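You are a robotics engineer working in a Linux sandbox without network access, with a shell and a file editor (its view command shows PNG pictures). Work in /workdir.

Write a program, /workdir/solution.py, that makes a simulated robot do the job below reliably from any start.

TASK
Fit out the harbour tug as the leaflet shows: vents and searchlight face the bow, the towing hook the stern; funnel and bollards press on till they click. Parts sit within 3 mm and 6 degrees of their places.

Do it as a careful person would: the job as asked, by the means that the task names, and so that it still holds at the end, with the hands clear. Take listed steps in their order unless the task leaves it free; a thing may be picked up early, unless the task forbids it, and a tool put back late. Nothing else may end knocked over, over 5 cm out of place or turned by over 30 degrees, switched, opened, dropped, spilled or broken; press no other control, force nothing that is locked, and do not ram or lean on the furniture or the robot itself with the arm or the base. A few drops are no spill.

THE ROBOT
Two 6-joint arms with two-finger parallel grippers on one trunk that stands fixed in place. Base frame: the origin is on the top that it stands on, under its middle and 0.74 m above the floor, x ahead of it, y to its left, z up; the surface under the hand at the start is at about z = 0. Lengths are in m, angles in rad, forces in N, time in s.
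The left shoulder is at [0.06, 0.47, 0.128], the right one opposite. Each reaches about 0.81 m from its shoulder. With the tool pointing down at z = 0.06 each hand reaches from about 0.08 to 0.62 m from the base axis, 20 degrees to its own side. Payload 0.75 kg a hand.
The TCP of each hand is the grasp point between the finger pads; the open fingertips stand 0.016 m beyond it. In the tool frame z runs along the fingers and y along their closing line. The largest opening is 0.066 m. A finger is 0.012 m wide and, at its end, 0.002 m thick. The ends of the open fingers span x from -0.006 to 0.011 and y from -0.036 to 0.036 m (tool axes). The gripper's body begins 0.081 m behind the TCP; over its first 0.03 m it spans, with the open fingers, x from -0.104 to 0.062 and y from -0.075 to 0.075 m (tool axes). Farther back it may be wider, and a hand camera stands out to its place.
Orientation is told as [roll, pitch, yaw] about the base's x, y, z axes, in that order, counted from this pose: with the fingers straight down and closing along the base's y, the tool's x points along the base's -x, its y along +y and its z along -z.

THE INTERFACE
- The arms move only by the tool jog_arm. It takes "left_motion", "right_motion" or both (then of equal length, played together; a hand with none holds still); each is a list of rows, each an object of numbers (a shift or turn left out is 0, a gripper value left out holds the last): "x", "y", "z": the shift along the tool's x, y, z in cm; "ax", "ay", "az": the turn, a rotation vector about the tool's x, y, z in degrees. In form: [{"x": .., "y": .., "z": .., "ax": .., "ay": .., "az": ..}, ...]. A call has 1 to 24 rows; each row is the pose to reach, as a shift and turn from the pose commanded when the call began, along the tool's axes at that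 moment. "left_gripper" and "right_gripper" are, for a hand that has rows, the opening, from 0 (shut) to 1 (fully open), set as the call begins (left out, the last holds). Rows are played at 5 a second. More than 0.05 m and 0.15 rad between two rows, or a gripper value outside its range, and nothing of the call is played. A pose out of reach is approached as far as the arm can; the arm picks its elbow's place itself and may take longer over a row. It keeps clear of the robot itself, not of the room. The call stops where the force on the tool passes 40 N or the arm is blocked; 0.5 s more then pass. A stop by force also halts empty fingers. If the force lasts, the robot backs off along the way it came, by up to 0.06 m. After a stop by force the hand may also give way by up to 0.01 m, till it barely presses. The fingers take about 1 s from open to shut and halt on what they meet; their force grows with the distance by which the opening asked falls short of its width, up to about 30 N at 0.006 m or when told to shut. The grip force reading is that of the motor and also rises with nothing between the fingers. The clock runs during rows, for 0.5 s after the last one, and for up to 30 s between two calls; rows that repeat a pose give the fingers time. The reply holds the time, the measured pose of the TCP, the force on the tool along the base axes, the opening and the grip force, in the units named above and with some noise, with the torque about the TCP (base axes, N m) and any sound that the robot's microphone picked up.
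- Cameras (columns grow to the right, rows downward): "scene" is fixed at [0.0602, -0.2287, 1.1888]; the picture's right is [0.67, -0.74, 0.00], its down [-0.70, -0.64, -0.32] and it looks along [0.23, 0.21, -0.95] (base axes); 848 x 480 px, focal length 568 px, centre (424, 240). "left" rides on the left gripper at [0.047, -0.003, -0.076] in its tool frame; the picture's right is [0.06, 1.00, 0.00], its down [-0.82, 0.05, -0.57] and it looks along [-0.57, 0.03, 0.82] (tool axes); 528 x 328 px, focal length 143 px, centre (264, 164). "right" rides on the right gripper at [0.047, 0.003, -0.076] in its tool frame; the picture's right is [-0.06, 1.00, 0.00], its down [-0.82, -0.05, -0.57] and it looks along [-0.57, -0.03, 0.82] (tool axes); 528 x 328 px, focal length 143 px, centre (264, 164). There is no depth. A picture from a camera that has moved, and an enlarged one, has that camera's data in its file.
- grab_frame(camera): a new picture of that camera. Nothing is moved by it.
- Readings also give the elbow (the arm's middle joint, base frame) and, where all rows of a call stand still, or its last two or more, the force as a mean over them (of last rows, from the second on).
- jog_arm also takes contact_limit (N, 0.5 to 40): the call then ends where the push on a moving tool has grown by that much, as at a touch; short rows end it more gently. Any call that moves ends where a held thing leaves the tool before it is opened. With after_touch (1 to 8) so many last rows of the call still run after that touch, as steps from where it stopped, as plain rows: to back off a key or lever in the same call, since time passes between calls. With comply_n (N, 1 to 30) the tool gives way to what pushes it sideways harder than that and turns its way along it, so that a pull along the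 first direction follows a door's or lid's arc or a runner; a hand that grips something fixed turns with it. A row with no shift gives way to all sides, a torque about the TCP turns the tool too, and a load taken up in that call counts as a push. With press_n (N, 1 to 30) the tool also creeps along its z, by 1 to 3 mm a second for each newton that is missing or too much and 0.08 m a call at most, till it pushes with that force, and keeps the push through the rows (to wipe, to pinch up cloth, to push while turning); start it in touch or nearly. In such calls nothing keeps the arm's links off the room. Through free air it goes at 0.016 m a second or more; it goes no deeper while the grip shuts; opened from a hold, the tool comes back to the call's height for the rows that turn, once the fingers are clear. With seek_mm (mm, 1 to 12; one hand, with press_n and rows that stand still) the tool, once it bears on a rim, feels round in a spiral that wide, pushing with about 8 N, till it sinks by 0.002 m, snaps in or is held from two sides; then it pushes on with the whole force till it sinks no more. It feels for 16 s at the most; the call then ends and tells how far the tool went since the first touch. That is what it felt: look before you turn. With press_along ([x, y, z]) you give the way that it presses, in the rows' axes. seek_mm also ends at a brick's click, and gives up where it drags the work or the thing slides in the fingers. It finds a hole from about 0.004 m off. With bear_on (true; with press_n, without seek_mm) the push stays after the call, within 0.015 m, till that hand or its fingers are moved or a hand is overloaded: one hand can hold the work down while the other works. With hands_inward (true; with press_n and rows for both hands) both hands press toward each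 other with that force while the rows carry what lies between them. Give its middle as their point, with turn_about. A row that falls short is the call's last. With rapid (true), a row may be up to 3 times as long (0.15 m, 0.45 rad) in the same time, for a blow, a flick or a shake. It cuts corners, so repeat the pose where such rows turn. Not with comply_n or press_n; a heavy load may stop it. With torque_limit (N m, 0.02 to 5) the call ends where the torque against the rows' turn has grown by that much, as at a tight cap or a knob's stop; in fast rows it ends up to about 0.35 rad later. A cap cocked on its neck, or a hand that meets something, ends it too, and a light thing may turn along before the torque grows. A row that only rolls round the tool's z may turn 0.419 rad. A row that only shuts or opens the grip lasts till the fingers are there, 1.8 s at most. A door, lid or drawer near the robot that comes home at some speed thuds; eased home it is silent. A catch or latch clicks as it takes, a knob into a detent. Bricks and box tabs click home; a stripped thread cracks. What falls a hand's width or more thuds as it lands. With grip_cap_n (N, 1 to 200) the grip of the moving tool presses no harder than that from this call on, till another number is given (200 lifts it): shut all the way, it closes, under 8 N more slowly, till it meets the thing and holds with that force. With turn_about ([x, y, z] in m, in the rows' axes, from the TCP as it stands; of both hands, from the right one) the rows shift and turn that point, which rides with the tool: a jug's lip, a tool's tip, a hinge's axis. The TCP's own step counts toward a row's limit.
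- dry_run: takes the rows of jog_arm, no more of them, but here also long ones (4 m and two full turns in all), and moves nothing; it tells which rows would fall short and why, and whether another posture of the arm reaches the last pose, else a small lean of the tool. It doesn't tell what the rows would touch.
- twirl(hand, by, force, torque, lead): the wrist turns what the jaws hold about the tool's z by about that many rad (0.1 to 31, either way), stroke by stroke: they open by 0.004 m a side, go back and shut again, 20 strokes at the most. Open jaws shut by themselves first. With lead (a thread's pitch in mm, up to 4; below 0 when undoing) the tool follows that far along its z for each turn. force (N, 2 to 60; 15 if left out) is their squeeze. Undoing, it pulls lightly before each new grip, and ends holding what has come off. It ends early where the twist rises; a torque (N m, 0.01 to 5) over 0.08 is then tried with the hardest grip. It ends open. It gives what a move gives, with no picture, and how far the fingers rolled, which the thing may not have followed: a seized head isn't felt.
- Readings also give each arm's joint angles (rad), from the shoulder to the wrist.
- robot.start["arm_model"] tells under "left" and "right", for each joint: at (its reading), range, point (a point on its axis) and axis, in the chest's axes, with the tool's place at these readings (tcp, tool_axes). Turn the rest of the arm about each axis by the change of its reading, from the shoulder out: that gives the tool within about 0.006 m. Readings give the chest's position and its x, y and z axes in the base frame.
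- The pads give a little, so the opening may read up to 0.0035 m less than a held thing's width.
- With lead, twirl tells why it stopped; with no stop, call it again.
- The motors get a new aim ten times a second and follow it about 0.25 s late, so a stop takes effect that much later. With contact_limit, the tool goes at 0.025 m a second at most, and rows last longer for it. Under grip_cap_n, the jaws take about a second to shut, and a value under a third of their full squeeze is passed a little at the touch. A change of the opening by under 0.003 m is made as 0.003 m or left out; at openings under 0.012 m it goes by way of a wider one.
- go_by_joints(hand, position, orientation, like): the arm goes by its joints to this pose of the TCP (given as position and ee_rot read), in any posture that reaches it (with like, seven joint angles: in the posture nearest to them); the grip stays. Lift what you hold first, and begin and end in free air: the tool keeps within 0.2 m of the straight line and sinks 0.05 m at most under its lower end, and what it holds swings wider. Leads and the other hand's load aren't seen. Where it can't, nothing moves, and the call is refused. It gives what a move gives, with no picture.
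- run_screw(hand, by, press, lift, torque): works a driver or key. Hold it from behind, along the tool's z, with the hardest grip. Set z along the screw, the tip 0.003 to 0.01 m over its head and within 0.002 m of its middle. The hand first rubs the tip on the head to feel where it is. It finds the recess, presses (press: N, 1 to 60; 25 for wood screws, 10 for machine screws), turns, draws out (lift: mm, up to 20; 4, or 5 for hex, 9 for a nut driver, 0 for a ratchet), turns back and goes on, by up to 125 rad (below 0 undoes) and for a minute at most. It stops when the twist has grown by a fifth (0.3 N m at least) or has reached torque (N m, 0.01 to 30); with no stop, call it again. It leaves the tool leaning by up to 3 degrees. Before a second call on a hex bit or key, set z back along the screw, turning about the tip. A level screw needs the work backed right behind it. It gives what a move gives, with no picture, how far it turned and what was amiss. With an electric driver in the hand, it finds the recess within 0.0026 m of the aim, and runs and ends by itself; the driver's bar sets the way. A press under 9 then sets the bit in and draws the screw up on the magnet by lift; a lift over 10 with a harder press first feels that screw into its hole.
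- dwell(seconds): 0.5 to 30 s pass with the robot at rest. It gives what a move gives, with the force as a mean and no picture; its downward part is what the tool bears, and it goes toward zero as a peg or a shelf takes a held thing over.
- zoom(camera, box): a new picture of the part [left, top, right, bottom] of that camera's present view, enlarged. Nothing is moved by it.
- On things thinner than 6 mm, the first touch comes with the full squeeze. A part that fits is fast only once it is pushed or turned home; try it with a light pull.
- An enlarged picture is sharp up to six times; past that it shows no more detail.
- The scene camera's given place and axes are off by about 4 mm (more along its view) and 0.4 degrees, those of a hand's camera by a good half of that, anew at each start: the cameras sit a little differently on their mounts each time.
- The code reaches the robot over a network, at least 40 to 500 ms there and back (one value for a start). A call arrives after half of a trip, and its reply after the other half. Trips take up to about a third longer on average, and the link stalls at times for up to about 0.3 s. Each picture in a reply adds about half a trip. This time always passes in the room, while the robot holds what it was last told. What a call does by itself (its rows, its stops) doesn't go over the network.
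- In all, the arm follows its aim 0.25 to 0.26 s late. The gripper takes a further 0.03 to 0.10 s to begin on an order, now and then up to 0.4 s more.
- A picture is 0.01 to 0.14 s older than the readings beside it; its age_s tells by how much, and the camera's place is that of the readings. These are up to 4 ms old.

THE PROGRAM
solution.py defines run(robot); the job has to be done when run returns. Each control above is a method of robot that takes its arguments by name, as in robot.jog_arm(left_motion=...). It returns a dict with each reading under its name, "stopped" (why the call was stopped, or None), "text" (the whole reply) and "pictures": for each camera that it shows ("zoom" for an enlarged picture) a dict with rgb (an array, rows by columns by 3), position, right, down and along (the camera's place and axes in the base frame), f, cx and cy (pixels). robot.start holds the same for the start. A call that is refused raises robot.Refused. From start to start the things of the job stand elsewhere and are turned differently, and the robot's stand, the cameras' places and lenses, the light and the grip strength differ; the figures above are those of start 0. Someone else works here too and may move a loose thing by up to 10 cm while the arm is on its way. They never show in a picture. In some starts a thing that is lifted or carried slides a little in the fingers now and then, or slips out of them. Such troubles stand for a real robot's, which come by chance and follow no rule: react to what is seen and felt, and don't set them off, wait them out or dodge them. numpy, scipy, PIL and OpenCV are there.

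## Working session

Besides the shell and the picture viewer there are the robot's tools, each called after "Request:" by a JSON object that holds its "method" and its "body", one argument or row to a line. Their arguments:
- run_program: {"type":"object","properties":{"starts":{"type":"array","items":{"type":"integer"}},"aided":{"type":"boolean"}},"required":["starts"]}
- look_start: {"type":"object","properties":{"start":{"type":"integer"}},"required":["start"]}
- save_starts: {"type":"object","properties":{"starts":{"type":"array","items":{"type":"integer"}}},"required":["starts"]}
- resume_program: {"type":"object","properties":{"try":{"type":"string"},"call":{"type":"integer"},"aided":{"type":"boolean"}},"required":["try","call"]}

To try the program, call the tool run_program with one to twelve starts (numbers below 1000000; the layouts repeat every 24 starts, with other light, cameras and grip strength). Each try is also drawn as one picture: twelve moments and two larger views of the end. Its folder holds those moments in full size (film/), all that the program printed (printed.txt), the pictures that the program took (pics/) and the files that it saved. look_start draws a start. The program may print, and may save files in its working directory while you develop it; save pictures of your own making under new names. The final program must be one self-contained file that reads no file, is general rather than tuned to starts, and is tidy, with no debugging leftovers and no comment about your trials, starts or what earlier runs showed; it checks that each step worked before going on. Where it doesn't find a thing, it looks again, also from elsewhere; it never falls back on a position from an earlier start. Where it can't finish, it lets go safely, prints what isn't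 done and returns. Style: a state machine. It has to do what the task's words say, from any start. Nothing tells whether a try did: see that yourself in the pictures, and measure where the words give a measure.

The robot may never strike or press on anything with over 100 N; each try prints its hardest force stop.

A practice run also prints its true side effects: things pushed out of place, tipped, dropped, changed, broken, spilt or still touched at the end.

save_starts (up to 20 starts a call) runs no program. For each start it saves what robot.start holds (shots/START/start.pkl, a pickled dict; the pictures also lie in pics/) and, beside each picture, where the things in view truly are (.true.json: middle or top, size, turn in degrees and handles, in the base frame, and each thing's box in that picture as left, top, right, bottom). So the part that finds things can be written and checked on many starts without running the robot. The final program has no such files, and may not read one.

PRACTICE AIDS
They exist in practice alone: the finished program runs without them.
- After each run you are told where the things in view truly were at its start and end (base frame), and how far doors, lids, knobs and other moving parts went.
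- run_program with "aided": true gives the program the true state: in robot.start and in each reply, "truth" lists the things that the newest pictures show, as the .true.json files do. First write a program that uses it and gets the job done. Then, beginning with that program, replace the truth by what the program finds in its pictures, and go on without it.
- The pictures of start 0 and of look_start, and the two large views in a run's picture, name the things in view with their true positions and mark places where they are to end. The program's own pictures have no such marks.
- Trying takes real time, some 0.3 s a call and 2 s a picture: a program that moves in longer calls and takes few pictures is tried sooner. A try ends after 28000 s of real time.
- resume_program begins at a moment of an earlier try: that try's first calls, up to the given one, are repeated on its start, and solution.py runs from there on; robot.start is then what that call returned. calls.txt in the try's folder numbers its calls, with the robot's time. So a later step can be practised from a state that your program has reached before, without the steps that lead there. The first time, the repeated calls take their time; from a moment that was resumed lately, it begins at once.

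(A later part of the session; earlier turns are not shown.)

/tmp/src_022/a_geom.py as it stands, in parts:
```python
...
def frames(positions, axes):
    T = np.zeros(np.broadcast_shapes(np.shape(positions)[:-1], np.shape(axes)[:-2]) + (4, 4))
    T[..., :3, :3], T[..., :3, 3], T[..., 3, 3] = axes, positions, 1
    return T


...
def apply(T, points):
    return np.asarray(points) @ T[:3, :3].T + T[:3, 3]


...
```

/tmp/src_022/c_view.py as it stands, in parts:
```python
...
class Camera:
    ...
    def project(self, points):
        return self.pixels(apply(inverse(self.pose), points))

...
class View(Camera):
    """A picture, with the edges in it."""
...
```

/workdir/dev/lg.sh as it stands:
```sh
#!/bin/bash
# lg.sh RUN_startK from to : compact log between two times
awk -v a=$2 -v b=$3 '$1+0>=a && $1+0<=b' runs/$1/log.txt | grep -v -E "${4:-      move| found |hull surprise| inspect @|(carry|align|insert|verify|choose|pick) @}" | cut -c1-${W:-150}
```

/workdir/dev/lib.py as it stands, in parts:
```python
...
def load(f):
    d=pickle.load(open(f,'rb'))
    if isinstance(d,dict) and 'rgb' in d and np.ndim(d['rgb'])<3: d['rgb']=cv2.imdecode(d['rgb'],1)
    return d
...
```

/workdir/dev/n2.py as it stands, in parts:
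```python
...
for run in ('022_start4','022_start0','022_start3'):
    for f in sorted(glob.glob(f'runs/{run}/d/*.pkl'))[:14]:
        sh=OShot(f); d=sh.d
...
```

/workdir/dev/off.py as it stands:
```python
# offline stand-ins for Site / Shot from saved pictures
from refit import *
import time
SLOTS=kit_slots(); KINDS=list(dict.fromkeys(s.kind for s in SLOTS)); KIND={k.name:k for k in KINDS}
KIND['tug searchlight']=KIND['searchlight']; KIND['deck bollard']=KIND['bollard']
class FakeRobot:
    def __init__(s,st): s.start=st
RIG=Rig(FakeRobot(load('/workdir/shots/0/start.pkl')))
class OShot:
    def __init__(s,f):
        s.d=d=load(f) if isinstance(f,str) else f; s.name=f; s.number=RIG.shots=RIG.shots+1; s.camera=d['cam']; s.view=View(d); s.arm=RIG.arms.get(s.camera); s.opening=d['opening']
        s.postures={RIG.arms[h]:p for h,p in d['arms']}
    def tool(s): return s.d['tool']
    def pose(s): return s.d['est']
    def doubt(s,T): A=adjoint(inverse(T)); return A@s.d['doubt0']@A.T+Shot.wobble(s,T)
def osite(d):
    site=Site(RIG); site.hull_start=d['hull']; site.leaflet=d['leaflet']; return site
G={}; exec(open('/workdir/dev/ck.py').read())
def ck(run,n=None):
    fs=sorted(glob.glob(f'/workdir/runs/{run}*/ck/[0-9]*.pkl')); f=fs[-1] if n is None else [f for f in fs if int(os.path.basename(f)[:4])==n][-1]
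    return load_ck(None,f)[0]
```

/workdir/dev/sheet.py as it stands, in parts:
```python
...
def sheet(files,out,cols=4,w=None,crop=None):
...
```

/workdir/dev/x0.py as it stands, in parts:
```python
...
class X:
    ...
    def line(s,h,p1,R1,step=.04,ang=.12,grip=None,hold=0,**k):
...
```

Request:
{"method": "run_program", "body": {
  "starts": [0,1,2,3,4,5,6,7,8,9,10,11]
}}

```text
start 0: the program ran to its end; ended at 1104 s after 970 calls; force stops 0; side effects: none; picture: runs/024_start0/film.png
truly, at the start (base frame, m): ballast weight middle [0.018, 0.192, 0.011], turned -165.0 degrees; drive motor middle [0.306, 0.299, 0.014], turned -124.0 degrees; battery pack middle [0.329, -0.242, 0.013], turned 24.0 degrees; radio receiver middle [0.201, 0.097, 0.011], turned -62.0 degrees; engine casing middle [0.361, 0.419, 0.023], turned 109.0 degrees; cowl vent middle [0.075, 0.16, 0.021], turned -115.0 degrees; cowl vent middle [0.468, 0.276, 0.021], turned -164.0 degrees; deckhouse middle [0.553, -0.135, 0.025], turned -80.0 degrees; wheelhouse middle [0.54, -0.328, 0.02], turned -83.0 degrees; wheelhouse roof middle [0.331, -0.337, 0.01], turned 64.0 degrees; tug searchlight middle [0.018, -0.122, 0.013], turned -95.0 degrees; mast middle [0.463, 0.027, 0.065], turned 172.0 degrees; anchor winch middle [0.205, -0.11, 0.015], turned 132.0 degrees; towing post middle [0.526, 0.216, 0.014], turned -101.0 degrees; lifeboat middle [0.524, 0.418, 0.013], turned -30.0 degrees; funnel middle [0.169, 0.249, 0.016], turned 69.0 degrees
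truly, at the end (base frame, m): ballast weight middle [0.37, 0.088, 0.075], turned -91.0 degrees; drive motor middle [0.37, 0.129, 0.078], turned -90.0 degrees; battery pack middle [0.37, 0.028, 0.077], turned 90.0 degrees; radio receiver middle [0.37, -0.014, 0.075], turned -90.0 degrees; engine casing middle [0.37, 0.108, 0.087], turned -90.0 degrees; cowl vent middle [0.388, 0.132, 0.121], turned -90.0 degrees; cowl vent middle [0.352, 0.132, 0.121], turned -90.0 degrees; deckhouse middle [0.369, 0.007, 0.089], turned -90.0 degrees; wheelhouse middle [0.369, -0.01, 0.126], turned -90.0 degrees; wheelhouse roof middle [0.369, -0.01, 0.15], turned -90.0 degrees; tug searchlight middle [0.368, -0.01, 0.164], turned -91.0 degrees; mast middle [0.37, -0.06, 0.143], turned 91.0 degrees; anchor winch middle [0.37, -0.105, 0.093], turned 91.0 degrees; towing post middle [0.37, 0.174, 0.092], turned -90.0 degrees; lifeboat middle [0.37, 0.225, 0.091], turned -90.0 degrees; funnel middle [0.37, 0.088, 0.131], turned -155.0 degrees
The tug is fitted out.
fitted 20 time 1103.6 real 1317 cpu 98

start 1: the program ran to its end; ended at 1520 s after 976 calls; force stops 1, the hardest at 67 N; side effects: none; picture: runs/024_start1/film.png
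truly, at the start (base frame, m): ballast weight middle [0.21, 0.341, 0.011], turned 164.0 degrees; drive motor middle [0.057, 0.148, 0.014], turned 134.0 degrees; battery pack middle [0.483, 0.123, 0.013], turned 29.0 degrees; radio receiver middle [0.287, 0.1, 0.011], turned -126.0 degrees; engine casing middle [0.414, 0.354, 0.023], turned 121.0 degrees; cowl vent middle [0.264, 0.341, 0.021], turned -173.0 degrees; cowl vent middle [0.099, 0.348, 0.021], turned 92.0 degrees; deckhouse middle [0.345, -0.263, 0.025], turned -85.0 degrees; wheelhouse middle [0.208, -0.11, 0.02], turned -124.0 degrees; wheelhouse roof middle [0.179, -0.309, 0.01], turned 26.0 degrees; tug searchlight middle [0.22, -0.022, 0.013], turned 93.0 degrees; mast middle [0.552, -0.3, 0.065], turned 1.0 degrees; anchor winch middle [0.429, -0.186, 0.015], turned 47.0 degrees; towing post middle [0.496, -0.016, 0.014], turned -146.0 degrees; lifeboat middle [0.228, 0.248, 0.013], turned 137.0 degrees; funnel middle [0.489, 0.043, 0.016], turned 155.0 degrees
truly, at the end (base frame, m): radio receiver middle [0.37, -0.014, 0.075], turned 90.0 degrees; engine casing middle [0.37, 0.108, 0.087], turned -90.0 degrees; cowl vent middle [0.388, 0.131, 0.121], turned -90.0 degrees; cowl vent middle [0.352, 0.131, 0.121], turned -90.0 degrees; deckhouse middle [0.369, 0.007, 0.089], turned -90.0 degrees; wheelhouse middle [0.369, -0.009, 0.126], turned 90.0 degrees; wheelhouse roof middle [0.369, -0.009, 0.15], turned -90.0 degrees; tug searchlight middle [0.369, -0.01, 0.164], turned -89.0 degrees; mast middle [0.37, -0.06, 0.143], turned 87.0 degrees; anchor winch middle [0.37, -0.105, 0.093], turned 90.0 degrees; towing post middle [0.37, 0.174, 0.092], turned -90.0 degrees; lifeboat middle [0.37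, 0.225, 0.091], turned 90.0 degrees; funnel middle [0.37, 0.088, 0.131], turned 129.0 degrees; deck bollard middle [0.41, -0.072, 0.089], turned 171.0 degrees; deck bollard middle [0.333, 0.215, 0.089], turned 154.0 degrees; deck bollard middle [0.407, 0.215, 0.089], turned -3.0 degrees
The tug is fitted out.
fitted 20 time 1519.7 real 1585 cpu 114

start 2: the program ran to its end; ended at 1372 s after 1211 calls; force stops 0; side effects: none; picture: runs/024_start2/film.png
truly, at the start (base frame, m): ballast weight middle [0.125, -0.012, 0.011], turned 100.0 degrees; drive motor middle [0.274, 0.407, 0.014], turned 7.0 degrees; battery pack middle [0.496, -0.105, 0.013], turned 117.0 degrees; radio receiver middle [0.167, -0.349, 0.011], turned 153.0 degrees; engine casing middle [0.463, 0.346, 0.023], turned -39.0 degrees; cowl vent middle [0.491, 0.14, 0.021], turned -39.0 degrees; cowl vent middle [0.495, 0.21, 0.021], turned 157.0 degrees; deckhouse middle [0.493, 0.005, 0.025], turned -13.0 degrees; wheelhouse middle [0.259, -0.357, 0.02], turned -151.0 degrees; wheelhouse roof middle [0.211, -0.203, 0.01], turned 91.0 degrees; tug searchlight middle [0.203, -0.097, 0.013], turned 109.0 degrees; mast middle [0.448, -0.222, 0.065], turned -137.0 degrees; anchor winch middle [0.094, -0.159, 0.015], turned -4.0 degrees; towing post middle [0.154, 0.321, 0.014], turned 54.0 degrees; lifeboat middle [0.2, -0.045, 0.013], turned -150.0 degrees; funnel middle [0.252, 0.264, 0.016], turned 148.0 degrees
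truly, at the end (base frame, m): engine casing middle [0.37, 0.108, 0.087], turned -90.0 degrees; cowl vent middle [0.352, 0.131, 0.121], turned -90.0 degrees; cowl vent middle [0.388, 0.131, 0.121], turned -90.0 degrees; deckhouse middle [0.369, 0.007, 0.089], turned -90.0 degrees; wheelhouse middle [0.37, -0.01, 0.126], turned 90.0 degrees; wheelhouse roof middle [0.369, -0.01, 0.15], turned 90.0 degrees; tug searchlight middle [0.369, -0.009, 0.164], turned 90.0 degrees; mast middle [0.37, -0.06, 0.143], turned 87.0 degrees; anchor winch middle [0.37, -0.105, 0.093], turned 90.0 degrees; towing post middle [0.37, 0.174, 0.092], turned -90.0 degrees; lifeboat middle [0.37, 0.225, 0.091], turned -90.0 degrees; funnel middle [0.37, 0.088, 0.131], turned -149.0 degrees; deck bollard middle [0.333, 0.215, 0.089], turned 66.0 degrees; deck bollard middle [0.33, -0.072, 0.089], turned -43.0 degrees; deck bollard middle [0.407, 0.215, 0.089], turned -180.0 degrees; deck bollard middle [0.41, -0.072, 0.089], turned -173.0 degrees
The tug is fitted out.
fitted 20 time 1372.1 real 1746 cpu 238

start 3: the program ran to its end; ended at 590 s after 436 calls; force stops 0; side effects: none; picture: runs/024_start3/film.png
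truly, at the start (base frame, m): ballast weight middle [0.126, -0.041, 0.011], turned 2.0 degrees; drive motor middle [0.334, 0.391, 0.014], turned -112.0 degrees; battery pack middle [0.254, -0.283, 0.013], turned -47.0 degrees; radio receiver middle [0.207, 0.166, 0.011], turned -1.0 degrees; engine casing middle [0.133, 0.069, 0.023], turned 71.0 degrees; cowl vent middle [0.271, 0.173, 0.021], turned 54.0 degrees; cowl vent middle [0.39, 0.397, 0.021], turned -38.0 degrees; deckhouse middle [0.567, -0.317, 0.025], turned 107.0 degrees; wheelhouse middle [0.124, -0.124, 0.02], turned 12.0 degrees; wheelhouse roof middle [0.254, -0.036, 0.01], turned 88.0 degrees; tug searchlight middle [0.491, -0.192, 0.013], turned -92.0 degrees; mast middle [0.365, -0.206, 0.065], turned -151.0 degrees; anchor winch middle [0.504, -0.14, 0.015], turned 140.0 degrees; towing post middle [0.27, 0.126, 0.014], turned -21.0 degrees; lifeboat middle [0.09, 0.341, 0.013], turned 33.0 degrees; funnel middle [0.477, 0.124, 0.016], turned 153.0 degrees
truly, at the end (base frame, m): engine casing middle [0.369, 0.109, 0.087], turned -90.0 degrees; cowl vent middle [0.271, 0.173, 0.021], turned 54.0 degrees; cowl vent middle [0.39, 0.397, 0.021], turned -38.0 degrees; deckhouse middle [0.37, 0.007, 0.089], turned -90.0 degrees; wheelhouse middle [0.124, -0.124, 0.02], turned 12.0 degrees; wheelhouse roof middle [0.254, -0.036, 0.01], turned 88.0 degrees; tug searchlight middle [0.491, -0.192, 0.013], turned -92.0 degrees; mast middle [0.365, -0.206, 0.065], turned -151.0 degrees; anchor winch middle [0.37, -0.105, 0.093], turned 90.0 degrees; towing post middle [0.27, 0.126, 0.014], turned -21.0 degrees; lifeboat middle [0.09, 0.341, 0.013], turned 33.0 degrees; funnel middle [0.477,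 0.124, 0.016], turned 153.0 degrees; deck bollard middle [0.407, 0.215, 0.089], turned 178.0 degrees; deck bollard middle [0.333, 0.215, 0.089], turned 34.0 degrees; deck bollard middle [0.41, -0.072, 0.089], turned -133.0 degrees; deck bollard middle [0.33, -0.072, 0.089], turned -32.0 degrees
Not fitted: lifeboat, towing post, cowl vent, cowl vent, funnel, wheelhouse, wheelhouse roof, searchlight, mast
fitted 11 time 590.1 real 800 cpu 101

start 4: the program ran to its end; ended at 1415 s after 1375 calls; force stops 5, the hardest at 44 N; side effects: none; picture: runs/024_start4/film.png
truly, at the start (base frame, m): ballast weight middle [0.394, 0.202, 0.011], turned 71.0 degrees; drive motor middle [0.277, 0.121, 0.014], turned -36.0 degrees; battery pack middle [0.467, -0.208, 0.013], turned 88.0 degrees; radio receiver middle [0.094, -0.175, 0.011], turned -145.0 degrees; engine casing middle [0.073, 0.104, 0.023], turned 171.0 degrees; cowl vent middle [0.445, 0.191, 0.021], turned 67.0 degrees; deckhouse middle [0.121, -0.029, 0.025], turned -27.0 degrees; wheelhouse middle [0.435, -0.307, 0.02], turned -98.0 degrees; wheelhouse roof middle [0.582, -0.312, 0.01], turned 170.0 degrees; tug searchlight middle [0.421, -0.412, 0.013], turned -96.0 degrees; mast middle [0.336, -0.325, 0.065], turned 173.0 degrees; anchor winch middle [0.235, -0.12, 0.015], turned -180.0 degrees; towing post middle [0.193, 0.183, 0.014], turned 68.0 degrees; lifeboat middle [0.272, 0.333, 0.013], turned 82.0 degrees; funnel middle [0.467, 0.263, 0.016], turned 43.0 degrees; deck bollard middle [0.07, 0.224, 0.008], turned 112.0 degrees
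truly, at the end (base frame, m): ballast weight middle [0.37, -0.012, 0.075], turned 90.0 degrees; drive motor middle [0.37, 0.03, 0.078], turned 90.0 degrees; engine casing middle [0.37, 0.009, 0.087], turned -90.0 degrees; cowl vent middle [0.445, 0.191, 0.021], turned 67.0 degrees; deckhouse middle [0.37, -0.092, 0.089], turned -90.0 degrees; wheelhouse middle [0.435, -0.307, 0.02], turned -98.0 degrees; tug searchlight middle [0.421, -0.412, 0.013], turned -96.0 degrees; mast middle [0.336, -0.325, 0.065], turned 173.0 degrees; anchor winch middle [0.235, -0.12, 0.015], turned -180.0 degrees; towing post middle [0.193, 0.183, 0.014], turned 68.0 degrees; lifeboat middle [0.272, 0.333, 0.013], turned 82.0 degrees; funnel middle [0.467, 0.263, 0.016], turned 43.0 degrees; deck bollard middle [0.333, 0.115, 0.089], turned 157.0 degrees; deck bollard middle [0.05, -0.143, 0.007], turned -30.0 degrees; deck bollard middle [0.41, -0.172, 0.089], turned 167.0 degrees; deck bollard middle [0.407, 0.115, 0.089], turned -157.0 degrees
Not fitted: bollard (no click was heard), bollard, anchor winch, lifeboat, towing post, cowl vent, cowl vent, funnel, wheelhouse, wheelhouse roof, searchlight, mast
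fitted 9 time 1415.2 real 1718 cpu 103

start 5: the program ran to its end; ended at 1151 s after 830 calls; force stops 0; side effects: none; picture: runs/024_start5/film.png
truly, at the start (base frame, m): ballast weight middle [0.157, -0.073, 0.011], turned -103.0 degrees; drive motor middle [0.35, 0.221, 0.014], turned 114.0 degrees; battery pack middle [0.208, 0.014, 0.013], turned -19.0 degrees; radio receiver middle [0.223, -0.073, 0.011], turned 62.0 degrees; engine casing middle [0.445, 0.07, 0.023], turned -19.0 degrees; cowl vent middle [0.293, 0.262, 0.021], turned -63.0 degrees; cowl vent middle [0.046, 0.12, 0.021], turned -10.0 degrees; deckhouse middle [0.078, -0.279, 0.025], turned 69.0 degrees; wheelhouse middle [0.303, -0.481, 0.02], turned 23.0 degrees; wheelhouse roof middle [0.434, -0.249, 0.01], turned 34.0 degrees; tug searchlight middle [0.091, -0.047, 0.013], turned 166.0 degrees; mast middle [0.268, -0.317, 0.065], turned -152.0 degrees; anchor winch middle [0.241, -0.254, 0.015], turned -22.0 degrees; towing post middle [0.221, -0.125, 0.014], turned -34.0 degrees; lifeboat middle [0.088, 0.187, 0.013], turned -151.0 degrees; funnel middle [0.193, 0.171, 0.016], turned 10.0 degrees
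truly, at the end (base frame, m): ballast weight middle [0.32, -0.013, 0.075], turned -89.0 degrees; drive motor middle [0.32, 0.03, 0.078], turned -90.0 degrees; engine casing middle [0.32, 0.008, 0.087], turned -90.0 degrees; cowl vent middle [0.302, 0.032, 0.121], turned -90.0 degrees; cowl vent middle [0.338, 0.031, 0.121], turned -90.0 degrees; deckhouse middle [0.319, -0.093, 0.089], turned -90.0 degrees; wheelhouse middle [0.319, -0.11, 0.126], turned -90.0 degrees; wheelhouse roof middle [0.32, -0.11, 0.15], turned -90.0 degrees; tug searchlight middle [0.319, -0.111, 0.164], turned -89.0 degrees; mast middle [0.32, -0.16, 0.143], turned -89.0 degrees; anchor winch middle [0.32, -0.205, 0.093], turned -90.0 degrees; towing post middle [0.32, 0.074, 0.092], turned -90.0 degrees; lifeboat middle [0.32, 0.125, 0.091], turned -90.0 degrees; funnel middle [0.32, -0.012, 0.131], turned -166.0 degrees; deck bollard middle [0.283, 0.115, 0.089], turned 159.0 degrees; deck bollard middle [0.36, -0.172, 0.089], turned -174.0 degrees
The tug is fitted out.
fitted 20 time 1150.7 real 1272 cpu 87

start 6: the program ran to its end; ended at 1207 s after 813 calls; force stops 0; side effects: none; picture: runs/024_start6/film.png
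truly, at the start (base frame, m): ballast weight middle [0.128, 0.272, 0.011], turned 76.0 degrees; drive motor middle [0.168, -0.005, 0.014], turned 3.0 degrees; battery pack middle [0.443, -0.191, 0.013], turned 131.0 degrees; radio receiver middle [0.249, 0.21, 0.011], turned -141.0 degrees; engine casing middle [0.259, 0.353, 0.023], turned -167.0 degrees; cowl vent middle [0.429, 0.235, 0.021], turned -15.0 degrees; cowl vent middle [0.082, -0.01, 0.021], turned -39.0 degrees; deckhouse middle [0.47, -0.329, 0.025], turned -35.0 degrees; wheelhouse middle [0.436, -0.081, 0.02], turned -172.0 degrees; wheelhouse roof middle [-0.022, -0.203, 0.01], turned -76.0 degrees; tug searchlight middle [0.19, 0.045, 0.013], turned 6.0 degrees; mast middle [0.249, -0.269, 0.065], turned 14.0 degrees; anchor winch middle [0.13, -0.242, 0.015], turned -169.0 degrees; towing post middle [0.238, -0.124, 0.014], turned 102.0 degrees; lifeboat middle [0.179, 0.16, 0.013], turned 139.0 degrees; funnel middle [0.431, 0.125, 0.016], turned 2.0 degrees
truly, at the end (base frame, m): ballast weight middle [0.32, 0.038, 0.075], turned -90.0 degrees; drive motor middle [0.32, 0.079, 0.078], turned 90.0 degrees; radio receiver middle [0.32, -0.064, 0.075], turned 90.0 degrees; engine casing middle [0.32, 0.059, 0.087], turned -90.0 degrees; cowl vent middle [0.338, 0.082, 0.121], turned -90.0 degrees; cowl vent middle [0.301, 0.082, 0.121], turned -90.0 degrees; deckhouse middle [0.319, -0.043, 0.089], turned -90.0 degrees; wheelhouse middle [0.319, -0.059, 0.126], turned 90.0 degrees; wheelhouse roof middle [0.319, -0.059, 0.15], turned 90.0 degrees; tug searchlight middle [0.319, -0.06, 0.164], turned -90.0 degrees; mast middle [0.32, -0.11, 0.143], turned -91.0 degrees; anchor winch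 middle [0.32, -0.155, 0.093], turned 90.0 degrees; towing post middle [0.32, 0.124, 0.092], turned -90.0 degrees; lifeboat middle [0.32, 0.175, 0.091], turned 90.0 degrees; funnel middle [0.32, 0.039, 0.131], turned -153.0 degrees; deck bollard middle [0.357, 0.165, 0.089], turned -165.0 degrees
The tug is fitted out.
fitted 20 time 1207.2 real 1294 cpu 79

start 7: the program ran to its end; ended at 887 s after 719 calls; force stops 0; side effects: none; picture: runs/024_start7/film.png
truly, at the start (base frame, m): ballast weight middle [0.14, 0.234, 0.011], turned -35.0 degrees; drive motor middle [0.337, 0.423, 0.014], turned 7.0 degrees; battery pack middle [0.12, -0.15, 0.013], turned -154.0 degrees; radio receiver middle [0.088, -0.243, 0.011], turned 82.0 degrees; engine casing middle [0.286, 0.304, 0.023], turned 73.0 degrees; cowl vent middle [0.026, 0.187, 0.021], turned -28.0 degrees; cowl vent middle [0.155, 0.334, 0.021], turned -108.0 degrees; deckhouse middle [0.3, -0.248, 0.025], turned 72.0 degrees; wheelhouse middle [0.164, 0.004, 0.02], turned -56.0 degrees; wheelhouse roof middle [0.412, -0.036, 0.01], turned 115.0 degrees; tug searchlight middle [0.399, -0.243, 0.013], turned 29.0 degrees; mast middle [0.358, 0.039, 0.065], turned 44.0 degrees; anchor winch middle [0.169, -0.225, 0.015], turned 126.0 degrees; towing post middle [0.166, 0.069, 0.014], turned -125.0 degrees; lifeboat middle [0.401, 0.187, 0.013], turned 93.0 degrees; funnel middle [0.214, 0.445, 0.016], turned 0.0 degrees
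truly, at the end (base frame, m): ballast weight middle [0.27, 0.088, 0.075], turned 90.0 degrees; drive motor middle [0.27, 0.13, 0.078], turned 90.0 degrees; battery pack middle [0.27, 0.028, 0.077], turned -90.0 degrees; radio receiver middle [0.27, -0.013, 0.075], turned 90.0 degrees; engine casing middle [0.269, 0.109, 0.087], turned -90.0 degrees; cowl vent middle [0.287, 0.132, 0.121], turned -90.0 degrees; cowl vent middle [0.251, 0.132, 0.121], turned -91.0 degrees; deckhouse middle [0.269, 0.007, 0.089], turned -90.0 degrees; wheelhouse middle [0.269, -0.01, 0.126], turned -90.0 degrees; wheelhouse roof middle [0.269, -0.01, 0.15], turned 90.0 degrees; tug searchlight middle [0.268, -0.01, 0.164], turned 90.0 degrees; mast middle [0.27, -0.06, 0.143], turned -90.0 degrees; anchor winch middle [0.27, -0.105, 0.093], turned -90.0 degrees; towing post middle [0.27, 0.174, 0.092], turned -90.0 degrees; lifeboat middle [0.27, 0.225, 0.091], turned 90.0 degrees; funnel middle [0.269, 0.089, 0.131], turned -148.0 degrees
The tug is fitted out.
fitted 20 time 886.6 real 1023 cpu 78

start 8: the program ran to its end; ended at 1371 s after 1150 calls; force stops 0; side effects: none; picture: runs/024_start8/film.png
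truly, at the start (base frame, m): ballast weight middle [0.078, -0.078, 0.011], turned -67.0 degrees; drive motor middle [0.517, 0.038, 0.014], turned 159.0 degrees; battery pack middle [0.26, -0.082, 0.013], turned -123.0 degrees; radio receiver middle [0.239, -0.001, 0.011], turned -52.0 degrees; engine casing middle [0.395, 0.362, 0.023], turned -102.0 degrees; cowl vent middle [0.224, 0.292, 0.021], turned -137.0 degrees; cowl vent middle [0.477, 0.158, 0.021], turned 157.0 degrees; deckhouse middle [0.49, -0.063, 0.025], turned 17.0 degrees; wheelhouse middle [0.414, -0.364, 0.02], turned 37.0 degrees; wheelhouse roof middle [0.32, -0.336, 0.01], turned 136.0 degrees; tug searchlight middle [0.21, -0.194, 0.013], turned -75.0 degrees; mast middle [0.454, -0.223, 0.065], turned 89.0 degrees; anchor winch middle [0.145, -0.266, 0.015], turned -90.0 degrees; towing post middle [0.145, 0.146, 0.014], turned 61.0 degrees; lifeboat middle [0.481, 0.299, 0.013], turned -106.0 degrees; funnel middle [0.254, 0.166, 0.016], turned 2.0 degrees
truly, at the end (base frame, m): ballast weight middle [0.37, 0.037, 0.075], turned -90.0 degrees; battery pack middle [0.37, -0.021, 0.077], turned 90.0 degrees; radio receiver middle [0.37, -0.064, 0.075], turned 90.0 degrees; engine casing middle [0.37, 0.058, 0.087], turned -90.0 degrees; cowl vent middle [0.388, 0.082, 0.121], turned -90.0 degrees; cowl vent middle [0.352, 0.082, 0.121], turned -90.0 degrees; deckhouse middle [0.369, -0.043, 0.089], turned -90.0 degrees; wheelhouse middle [0.369, -0.06, 0.126], turned -90.0 degrees; wheelhouse roof middle [0.369, -0.06, 0.15], turned -90.0 degrees; tug searchlight middle [0.368, -0.061, 0.164], turned -90.0 degrees; mast middle [0.37, -0.11, 0.143], turned 90.0 degrees; anchor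 winch middle [0.37, -0.155, 0.093], turned -89.0 degrees; towing post middle [0.37, 0.124, 0.092], turned -90.0 degrees; lifeboat middle [0.37, 0.175, 0.091], turned 90.0 degrees; funnel middle [0.37, 0.038, 0.131], turned -108.0 degrees; deck bollard middle [0.407, 0.165, 0.089], turned -178.0 degrees
The tug is fitted out.
fitted 20 time 1370.8 real 1499 cpu 107

start 9: the program ran to its end; ended at 707 s after 474 calls; force stops 0; side effects: none; picture: runs/024_start9/film.png
truly, at the start (base frame, m): ballast weight middle [0.233, -0.091, 0.011], turned -155.0 degrees; drive motor middle [0.397, 0.235, 0.014], turned -105.0 degrees; battery pack middle [0.189, 0.028, 0.013], turned 9.0 degrees; radio receiver middle [0.122, -0.064, 0.011], turned -125.0 degrees; engine casing middle [0.368, 0.398, 0.023], turned -41.0 degrees; cowl vent middle [0.498, 0.075, 0.021], turned 110.0 degrees; cowl vent middle [0.184, 0.128, 0.021], turned 65.0 degrees; deckhouse middle [0.425, -0.357, 0.025], turned -4.0 degrees; wheelhouse middle [0.265, 0.132, 0.02], turned -19.0 degrees; wheelhouse roof middle [0.07, -0.236, 0.01], turned 145.0 degrees; tug searchlight middle [0.324, -0.34, 0.013], turned -78.0 degrees; anchor winch middle [0.236, -0.251, 0.015], turned 91.0 degrees; towing post middle [0.485, -0.103, 0.014], turned 162.0 degrees; lifeboat middle [0.269, 0.322, 0.013], turned 7.0 degrees; funnel middle [0.223, 0.395, 0.016], turned 127.0 degrees; deck bollard middle [0.296, -0.188, 0.008], turned -33.0 degrees
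truly, at the end (base frame, m): engine casing middle [0.369, 0.059, 0.087], turned -90.0 degrees; cowl vent middle [0.431, 0.318, 0.021], turned 0.0 degrees; cowl vent middle [0.184, 0.128, 0.021], turned 65.0 degrees; deckhouse middle [0.369, -0.043, 0.089], turned -90.0 degrees; wheelhouse middle [0.265, 0.132, 0.02], turned -19.0 degrees; wheelhouse roof middle [0.07, -0.236, 0.01], turned 145.0 degrees; tug searchlight middle [0.324, -0.34, 0.013], turned -78.0 degrees; mast middle [0.44, -0.288, 0.065], turned -69.0 degrees; anchor winch middle [0.236, -0.251, 0.015], turned 91.0 degrees; towing post middle [0.485, -0.103, 0.014], turned 162.0 degrees; lifeboat middle [0.269, 0.322, 0.013], turned 7.0 degrees; funnel middle [0.223, 0.395, 0.016], turned 127.0 degrees; deck bollard middle [0.33, -0.122, 0.089], turned -25.0 degrees; deck bollard middle [0.333, 0.165, 0.089], turned 33.0 degrees; deck bollard middle [0.407, 0.165, 0.089], turned -136.0 degrees; deck bollard middle [0.465, 0.029, 0.008], turned -108.0 degrees
Not fitted: bollard, anchor winch, lifeboat, towing post, cowl vent, cowl vent, funnel, wheelhouse, wheelhouse roof, searchlight, mast
fitted 9 time 706.5 real 856 cpu 104

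start 10: the program ran to its end; ended at 1375 s after 906 calls; force stops 0; side effects: none; picture: runs/024_start10/film.png
truly, at the start (base frame, m): ballast weight middle [0.122, 0.011, 0.011], turned 130.0 degrees; drive motor middle [0.206, 0.201, 0.014], turned -110.0 degrees; battery pack middle [0.093, -0.172, 0.013], turned 50.0 degrees; radio receiver middle [0.16, -0.061, 0.011], turned -42.0 degrees; engine casing middle [0.313, 0.321, 0.023], turned -89.0 degrees; cowl vent middle [0.105, 0.18, 0.021], turned -71.0 degrees; cowl vent middle [0.213, 0.265, 0.021], turned 139.0 degrees; deckhouse middle [0.214, -0.239, 0.025], turned -124.0 degrees; wheelhouse middle [0.421, -0.064, 0.02], turned 150.0 degrees; wheelhouse roof middle [0.536, -0.248, 0.01], turned 172.0 degrees; tug searchlight middle [0.168, -0.118, 0.013], turned 102.0 degrees; mast middle [0.42, 0.024, 0.065], turned -14.0 degrees; anchor winch middle [0.026, -0.119, 0.015], turned -161.0 degrees; towing post middle [0.377, 0.132, 0.014], turned -53.0 degrees; lifeboat middle [-0.007, 0.177, 0.013], turned -156.0 degrees; funnel middle [0.367, 0.056, 0.016], turned -90.0 degrees
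truly, at the end (base frame, m): ballast weight middle [0.27, 0.038, 0.075], turned 90.0 degrees; drive motor middle [0.27, 0.079, 0.078], turned 90.0 degrees; engine casing middle [0.27, 0.058, 0.087], turned -90.0 degrees; cowl vent middle [0.288, 0.081, 0.121], turned -90.0 degrees; cowl vent middle [0.252, 0.081, 0.121], turned -88.0 degrees; deckhouse middle [0.269, -0.043, 0.089], turned -90.0 degrees; wheelhouse middle [0.269, -0.059, 0.126], turned 90.0 degrees; wheelhouse roof middle [0.269, -0.06, 0.15], turned 90.0 degrees; tug searchlight middle [0.269, -0.06, 0.164], turned 90.0 degrees; mast middle [0.27, -0.11, 0.143], turned -90.0 degrees; anchor winch middle [0.27, -0.155, 0.093], turned -90.0 degrees; towing post middle [0.27, 0.124, 0.092], turned -90.0 degrees; lifeboat middle [0.27, 0.175, 0.091], turned -90.0 degrees; funnel middle [0.27, 0.038, 0.131], turned -114.0 degrees; deck bollard middle [0.23, -0.122, 0.089], turned -18.0 degrees; deck bollard middle [0.307, 0.165, 0.089], turned 173.0 degrees
The tug is fitted out.
fitted 20 time 1375.1 real 1449 cpu 104

start 11: the program ran to its end; ended at 686 s after 543 calls; force stops 0; side effects: tugboat vent is still touched; picture: runs/024_start11/film.png
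truly, at the start (base frame, m): ballast weight middle [0.226, 0.144, 0.011], turned -83.0 degrees; drive motor middle [0.439, 0.121, 0.014], turned -177.0 degrees; battery pack middle [0.053, -0.095, 0.013], turned -173.0 degrees; radio receiver middle [0.252, -0.448, 0.011], turned -39.0 degrees; engine casing middle [0.204, 0.275, 0.023], turned 63.0 degrees; cowl vent middle [0.207, -0.143, 0.021], turned -63.0 degrees; cowl vent middle [0.201, 0.03, 0.021], turned -102.0 degrees; deckhouse middle [0.369, -0.358, 0.025], turned 168.0 degrees; wheelhouse middle [0.142, -0.302, 0.02], turned -101.0 degrees; wheelhouse roof middle [-0.051, -0.285, 0.01], turned -112.0 degrees; tug searchlight middle [0.232, -0.015, 0.013], turned -134.0 degrees; mast middle [0.44, -0.249, 0.065], turned -149.0 degrees; anchor winch middle [0.195, -0.201, 0.015], turned 111.0 degrees; towing post middle [0.153, -0.03, 0.014], turned -40.0 degrees; lifeboat middle [0.426, -0.001, 0.013], turned 0.0 degrees; funnel middle [0.331, 0.233, 0.016], turned 8.0 degrees
truly, at the end (base frame, m): drive motor middle [0.32, -0.02, 0.078], turned 90.0 degrees; engine casing middle [0.32, -0.041, 0.087], turned -90.0 degrees; cowl vent middle [0.207, -0.143, 0.021], turned -63.0 degrees; cowl vent middle [0.201, 0.03, 0.046], turned -102.0 degrees; deckhouse middle [0.32, -0.143, 0.089], turned -90.0 degrees; wheelhouse roof middle [-0.051, -0.285, 0.01], turned -112.0 degrees; tug searchlight middle [0.232, -0.015, 0.013], turned -134.0 degrees; mast middle [0.44, -0.249, 0.065], turned -149.0 degrees; anchor winch middle [0.32, -0.255, 0.093], turned -90.0 degrees; towing post middle [0.32, 0.024, 0.092], turned -90.0 degrees; lifeboat middle [0.32, 0.075, 0.091], turned -90.0 degrees;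 funnel middle [0.331, 0.233, 0.016], turned 8.0 degrees; deck bollard middle [0.357, 0.065, 0.089], turned 179.0 degrees; deck bollard middle [0.36, -0.222, 0.089], turned -144.0 degrees; deck bollard middle [0.28, -0.222, 0.089], turned -30.0 degrees; leaflet middle [0.626, -0.056, 0.133], turned -90.0 degrees
Not fitted: cowl vent, cowl vent, funnel, wheelhouse, wheelhouse roof, searchlight, mast
fitted 13 time 685.5 real 832 cpu 70
```

```bash
cd /workdir
for i in 0 1 2 3 4 5 6 7 8 9 10 11; do echo "== $i"; cut -c1-130 runs/024_start$i/events.txt | uniq -f1 -c | head -${N:-14}; done
```

```text
== 0
      1 191s look_about battery pack
      1 891s    #294 seated False wheelhouse roof sup0.79 n255 tint0.92 sh1.00 s122 [-2.4  0.2 -0.5 -0.  -0.2  0.1]
      1 1084s    #351 seated False towing post sup0.58 n190 tint0.41 sh1.00 s33 [-3.   2.5  3.5 -0.3 -0.4  0.3]
== 1
      1 296s    grasp False radio receiver w 32.8 of 28.0
      1 299s look_about radio receiver
      1 948s TROUBLE pick cowl vent the arm was stopped
      1 1490s    #313 seated False towing post sup0.57 n191 tint0.40 sh1.00 s32 [-2.8  2.4  3.3 -0.1 -0.2  0.4]
== 2
      1 162s    grasp False ballast weight w 0.0 of 26.0
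      1 166s look_about ballast weight
      1 506s    #159 seated False bollard sup0.35 n135 tint0.75 sh0.91 s18 [-4.1 -0.7  4.1 -0.4  0.   0.9]
      1 509s    #161 seated False bollard sup0.25 n196 tint0.00 sh0.97 s-31 [ 1.1  2.4  2.6  2.  -1.1  1. ]
      1 512s    #163 seated False bollard sup0.24 n163 tint0.00 sh1.00 s-27 [ 2.3 -0.7  1.6 -5.1 -0.6 -0.1]
      1 512s mend bollard
      6 512s look_about bollard
      1 1016s thud in inspect bollard
== 3
      1 587s give_up 
== 4
      1 344s TROUBLE insert bollard stopped in row 11 (left hand): the force on the tool passed its limit at 44 N (the readings are from a
      1 357s TROUBLE align bollard the part is gone from the fingers
      1 358s find_dropped bollard
      1 364s press bollard
      1 377s TROUBLE press bollard stopped in row 9 (left hand): the force on the tool passed its limit at 40 N (the readings are from aft
      1 380s press bollard
      1 393s    click False bollard press
      1 396s press bollard
      1 408s    click False bollard press
      1 411s press bollard
      1 420s    click False bollard press
      1 1156s    grasp False bollard w 0.0 of 12.0
      1 1159s look_about bollard
      2 1233s TROUBLE insert bollard stopped in row 7 (right hand): the force on the tool passed its limit at 40 N (the readings are from 
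== 5
      1 271s    #95 seated False drive motor sup0.80 n404 tint0.35 sh1.00 s136 [-2.6 -0.2  0.7  0.4 10.5 -0.1]
      1 1021s    #249 seated False wheelhouse roof sup0.71 n367 tint0.83 sh1.00 s137 [ 4.4 -1.5 -1.5 -0.6  0.5  0.9]
== 6
      1 1048s    #241 seated False wheelhouse roof sup0.66 n310 tint0.82 sh1.00 s104 [ 3.7 -4.9 -2.   0.2 -0.3  0.3]
      1 1051s    #244 seated False wheelhouse roof sup0.75 n280 tint0.82 sh1.00 s142 [ 1.8 -5.9  1.4  6.3  1.5  0.8]
      1 1193s    #291 seated False mast sup0.66 n220 tint0.70 sh0.72 s150 [-0.6 -0.1 -0.4 -1.2 -1.2  1. ]
== 7
      1 324s    #123 seated False deckhouse sup0.87 n468 tint0.76 sh0.90 s528 [-1.8 -1.5  0.7  0.2  0.1  0.5]
      1 750s    #222 seated False wheelhouse roof sup0.70 n312 tint0.84 sh1.00 s131 [ 3.6 -0.9 -1.  -0.2  0.4  0.1]
== 8
      1 196s TROUBLE carry battery pack stopped in row 6 (right hand): the held thing left the tool; the commanded pose is now the measure
      1 198s find_dropped battery pack
      1 204s look_about battery pack
== 9
      3 492s look_about bollard
      1 701s give_up 
== 10
      1 563s    click False bollard insert
      1 567s press bollard
== 11
     47 613s TROUBLE carry cowl vent there is no place to leave the part
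```

```bash
cd /workdir && for i in 2 7 10 0; do grep -n "searchlight" runs/024_start$i/log.txt | grep -E "found|confirm|seated|approach" | cut -c1-130; grep -A30 "grasp True searchlight" runs/024_start$i/log.txt | grep grip | head -2 | cut -c1-130; echo; done
```

```text
27:  44.5    #23 found searchlight [211. -95.  13.] up1.0 sh1.00 False
29:  44.5    #24 found searchlight [211. -95.  13.] up1.0 sh1.00 False
56:  81.5    #44 found searchlight [211. -96.  12.] up1.0 sh1.00 True
901:1280.0 approach @1125 searchlight right w15 [15d o14 c0.3 sk0|15d o14 c0.6] seat [211. -96.  11.]
902:1282.8    #631 confirm searchlight sup0.84 n131 tint0.80 sh1.00 s88 [ 0.1  0.8  0.2  0.   0.  -0.1]
927:1299.4    #638 seated True searchlight sup0.87 n184 tint0.82 sh1.00 s80 [ 0.3  0.8 -2.9 -0.  -0.6  0. ]
1015:1367.1    #670 seated True searchlight sup0.75 n210 tint0.90 sh0.97 s98 [-0.5 -0.  -0.7 -0.6 -0.1  0. ]
1291.3    #632 grip sup0.73 n240 tint0.18 sh0.96 s35 [-0.2 -0.  -0.7 -0.   1.  -0. ] w 13.5
1295.1    #635 grip sup0.77 n214 tint0.16 sh0.97 s34 [ 0.1  0.1 -0.2  0.  -0.  -0.1] w 13.5

17:  45.9    #16 found searchlight [ 401. -242.   14.] up1.0 sh1.00 False
65: 102.5    #64 found searchlight [ 400. -242.   13.] up1.0 sh1.00 False
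68: 105.6    #68 found searchlight [ 400. -242.   12.] up1.0 sh1.00 True
745: 753.1 approach @597 searchlight right w15 [7d o14 c0.1 sk0|7d o14 c0.1] seat [ 403. -242.   12.]
746: 758.1    #226 confirm searchlight sup0.71 n176 tint0.88 sh1.00 s108 [-0.2  1.4 -0.9  0.1 -0.2  0.1]
814: 796.5    #238 seated True searchlight sup0.73 n250 tint0.91 sh0.96 s103 [-0.2  0.3 -1.5  0.1  0.   0.2]
911: 881.1    #271 seated True searchlight sup0.67 n238 tint0.78 sh0.95 s91 [-0.2 -0.1 -0.4 -0.2 -0.  -0. ]
 768.7    #227 grip sup0.73 n243 tint0.52 sh0.99 s66 [ 0.9  0.  -1.2 -0.4  0.9  0.2] w 13.5
 772.2    #230 grip sup0.70 n246 tint0.55 sh0.99 s65 [ 0.2 -0.  -0.4  0.   0.   0.1] w 13.5

24:  53.4    #19 found searchlight [ 168. -116.   13.] up1.0 sh1.00 False
33:  53.4    #23 found searchlight [ 168. -116.   13.] up1.0 sh1.00 False
59: 108.1    #49 found searchlight [ 168. -116.   14.] up1.0 sh1.00 False
61: 112.5    #52 found searchlight [ 170. -117.   13.] up1.0 sh1.00 False
63: 126.3    #55 found searchlight [ 168. -117.   12.] up1.0 sh1.00 True
228: 358.9    #103 confirm searchlight sup0.00 n0 tint0.55 sh0.18 s-0 [0. 0. 0. 0. 0. 0.]
1084:1231.8 approach @816 searchlight right w16 [15d o14 c0.3 sk0|15d o15 c0.3] seat [ 168. -116.   12.]
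1085:1236.3    #270 confirm searchlight sup0.82 n133 tint0.61 sh1.00 s73 [ 1.5 -2.3  0.1  0.   0.  -0.9]
1111:1258.9    #277 seated True searchlight sup0.88 n202 tint0.85 sh1.00 s94 [ 0.8 -0.  -2.5 -1.1 -1.8 -0. ]
1198:1365.8    #309 seated True searchlight sup0.68 n238 tint0.74 sh0.96 s86 [ 0.1 -0.1 -0.5 -0.3  0.1 -0.2]
1246.7    #271 grip sup0.78 n180 tint0.79 sh0.89 s61 [-0.3  0.1 -0.2  0.1 -1.9 -0.7] w 13.9
1253.8    #274 grip sup0.87 n151 tint0.82 sh0.88 s58 [-0.  -0.1  0.2  0.1  0.1  0.5] w 13.9

34:  46.0    #29 found searchlight [  19. -124.   14.] up1.0 sh1.00 False
58: 110.7    #84 found searchlight [  18. -124.   13.] up1.0 sh1.00 False
68: 131.7    #106 found searchlight [  20. -125.   13.] up1.0 sh1.00 True
973: 900.3 approach @790 searchlight right w15 [15d o14 c0.3 sk0|16d o14 c0.3] seat [  21. -125.   13.]
974: 908.5    #301 confirm searchlight sup0.78 n177 tint0.64 sh1.00 s99 [-0.2  1.2 -0.7 -0.2 -0.1  1.5]
1056: 956.3    #317 seated True searchlight sup0.76 n245 tint0.69 sh0.96 s89 [-0.5  0.2 -1.1  0.2  0.4 -0.4]
1216:1098.6    #365 seated True searchlight sup0.80 n216 tint0.73 sh0.94 s95 [-0.2  0.5 -2.2 -2.  -1.1 -0.4]
 918.1    #302 grip sup0.69 n257 tint0.47 sh0.97 s62 [ 0.   0.1  0.1  0.1 -2.6  0.2] w 13.7
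 923.8    #305 grip sup0.68 n264 tint0.49 sh0.97 s63 [-0.   0.  -0.   0.   0.9  0.2] w 13.7
```

```bash
cd /workdir && cat > dev/crop.py <<'EOF'
# crop.py kind RUN:n RUN:n ... : crops round a kind (believed pose), with an arrow along its believed +x
from off import *
name=[k for k in KIND if sys.argv[1] in k][0]; ims=[]; S=int(os.environ.get('S',220))
for a in sys.argv[2:]:
    run,n=a.split(':'); fs=sorted(glob.glob(f'runs/{run}/d/*.pkl')); f=glob.glob(f'runs/{run}/d/{int(n):03d}_*.pkl')[0]; d=load(f); v=View(d,d['est'])
    nx=glob.glob(f'runs/{run}/d/{int(n)+1:03d}_*.pkl'); ts=[t for t in (load(nx[0]) if nx else d)['things'] if t[0]==name]
    Ts=[t[1] if t[4] is None else d['tool']@t[4] for t in ts]; Ts=[T for T in Ts if v.frames(T[None,:3,3]).all()] or Ts; T=min(Ts,key=lambda T:np.linalg.norm(v.project(T[:3,3])-v.shape/2)); m=KIND[name].model
    P=v.project(apply(T,m.box)); c=P.mean(0); r=max(np.ptp(P,axis=0).max()*.75,20); k=S/2/r
    im=cv2.warpAffine(v.rgb[...,::-1].copy(),np.array([[k,0,S/2-k*c[0]],[0,k,S/2-k*c[1]]]),(S,S),flags=cv2.INTER_CUBIC)
    A=np.int32((v.project(apply(T,[m.centre+[0,0,m.size[2]*.2],m.centre+[.02,0,m.size[2]*.2]]))-c)*k+S/2); cv2.line(im,tuple(map(int,(A[0]+3*A[1])//4)),tuple(map(int,A[1])),(0,255,0),2)
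    cv2.putText(im,run[-2:]+' '+os.path.basename(f)[:-4],(3,14),0,.45,(0,255,255),1); ims.append(im)
sheet(ims,'t1.png',min(len(ims),int(os.environ.get('C',7))),None)
EOF
python3 dev/crop.py light 024_start2:{23,44,631,632,635,638,670} 024_start7:{16,64,68,226,227,238,271} 024_start10:{49,52,55,270,271,277,309} 024_start0:{29,84,106,301,302,317,365}
```

```text
(no output)
```

View /workdir/t1.png

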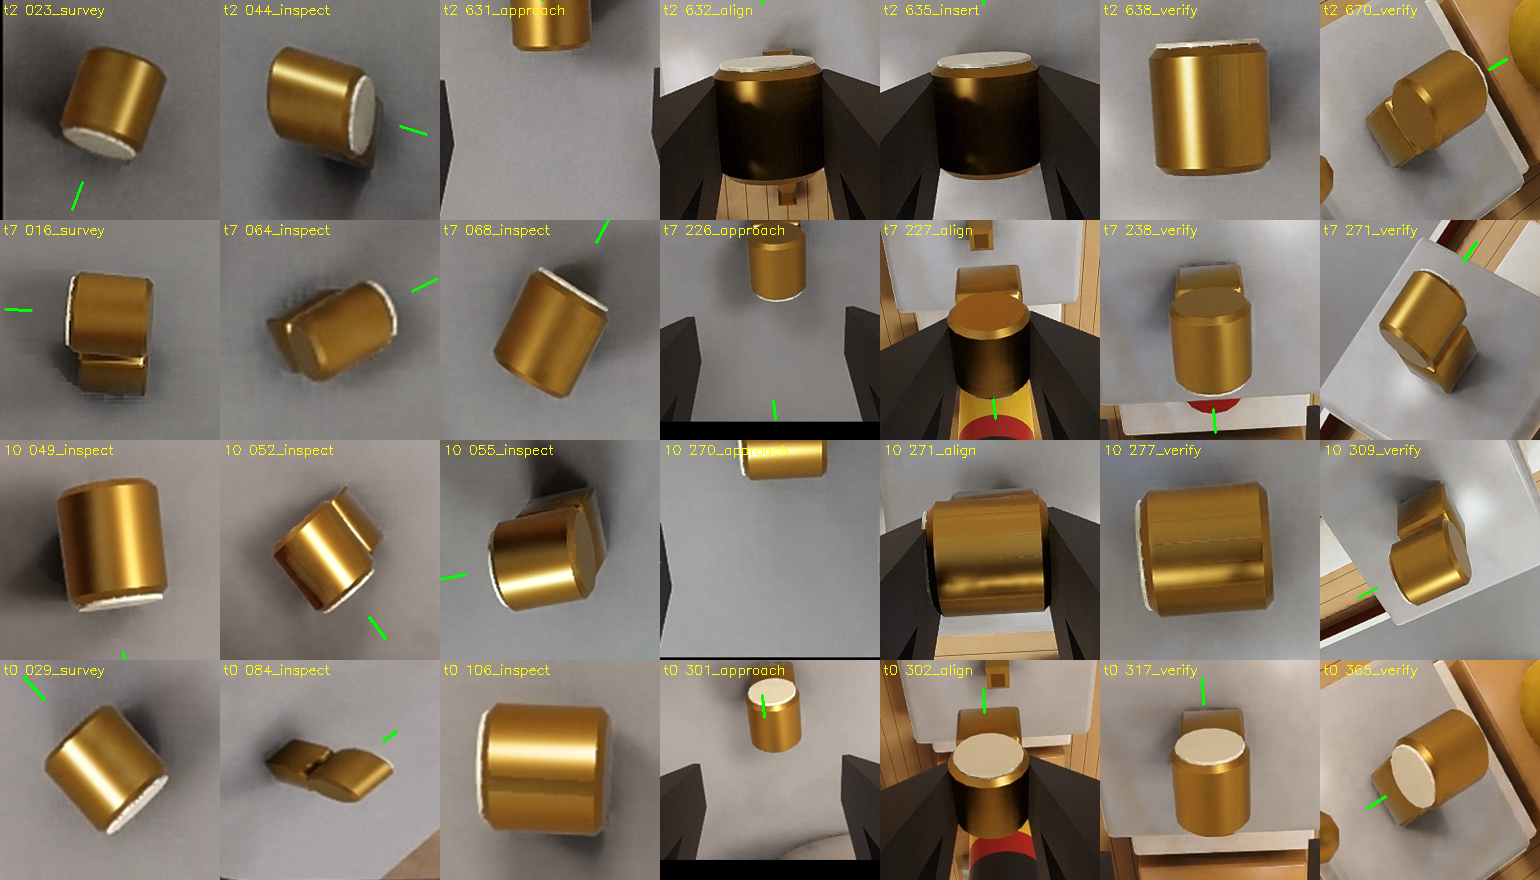

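```bash
cd /workdir && W=220 dev/lg.sh 024_start1 925 960 "xxx" ; cat dev/m3.py | head -20
```

```text
 925.3       move [ 0.9 -0.7  0.6 -0.2 -0.1  0. ]  
 926.6       move [0.4 0.2 0.2 0.1 0.1 0.1]  
 928.1       move [ 0.3  0.3 -2.8  0.2  0.1 -0. ] push 2 [3.3, -3.2, 8.9]
 928.1    bear 2.5 left -2.8 at [ 0.3  0.4 -0.4  0.2  0.1 -0. ]
 929.6       move [-0.2 -0.1 -0.4 -0.1  0.1  0. ] push 7 [-1.6, 1.8, 5.2]
 929.6    bear 7.0 left -0.4 at [ 0.   0.2 -0.4  0.1  0.2 -0. ]
 929.6    #186 grip sup0.58 n138 tint0.01 sh0.95 s5 [-0.1  0.  -0.  -0.  -0.2  0.1] w 11.6
 929.6    TRY cowl vent True 1 [ 0.   0.1 -0.4 -0.2  0.2 -0.1] rise -0.4 lean 8
 931.4       move [ 0.4 -0.3 -0.1 -0.1 -0.1 -0. ] push -0 [10.1, -11.2, 5.4]
 934.8       move [0.2 1.2 0.1 0.1 0.1 0.2]  
 934.8 verify @542
 934.8    #187 hull surprise [ 0.1 -0.2 -0.3 -0.1 -0.1  0. ] rest [ 0.1 -0.2 -0.3 -0.1 -0.   0. ]
 934.8    #188 confirm engine casing sup0.72 n266 tint0.86 sh0.66 s236 [-0.   0.1 -0.4 -0.  -0.  -0.2]
 934.8    #189 seated True cowl vent sup0.67 n223 tint0.67 sh1.00 s59 [-0.   0.1  0.1 -0.1  0.1  0.2]
 934.8 choose @545
 934.8 plan_move @545
 934.8 approach @545 cowl vent left w9 [22d o26 c2.6 sk20|23d o17 c0.6] seat [101. 350.  20.]
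 940.5    #190 confirm cowl vent sup0.77 n119 tint0.90 sh1.00 s87 [ 0.8 -1.   0.8 -0.4  0.   0.6]
 940.5 pick @547
 942.4       move [-0.1 -0.9 -0.8  0.2  0.  -0.2]  
 944.0       move [ 0.2 -0.7 -0.6 -0.1 -0.2  0.2]  
 945.0       move [ 0.9 -0.3  0.7 -0.1 -0.2  0.2]  
 946.5    STOP jog_arm stopped in row 1 (left hand): the force on the tool passed its limit at 67 N (the readings are from after the stop); the commanded pose is now the measured one
 948.0    grasp True cowl vent w 8.4 of 9.4
 948.0 EVENT TROUBLE pick cowl vent the arm was stopped
 948.0 recover @552
 952.6 carry @555
 958.7 align @557
 958.7    #191 grip sup0.74 n144 tint0.53 sh1.00 s40 [ 2.   0.1  0.8 -0.5  0.1  1.4] w 8.4
 958.7    #192 hull surprise [-0.1 -0.  -0.1  0.   0.   0. ] rest [-0.1 -0.  -0.1  0.   0.   0. ]
 958.7    #193 confirm engine casing sup0.78 n221 tint0.89 sh0.68 s247 [-0.4  0.7 -0.4 -0.1  0.  -0.2]
 958.7 insert @560
from off import *
run,t0,t1=sys.argv[1],float(sys.argv[2]),float(sys.argv[3])
M=pickle.load(open(f'runs/{run}/moves.pkl','rb'))
np.set_printoptions(precision=2,suppress=True,linewidth=220)
for m in M:
    if t0<=m['t']<=t1:
        ch=RIG.arms[m['side']].motors; pl,ax,T=ch.links(m['q']); Tw=ch.pose(m['path'][-1])
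        print(f"{m['t']:6.1f} {m['side'][0]} {m['state'][:6]:6s} q",m['q'],'want',m['path'][-1],'tcp',T[:3,3],'wrist',pl[3],'F',m['force'],m['stopped'] and m['stopped'][:20])
```

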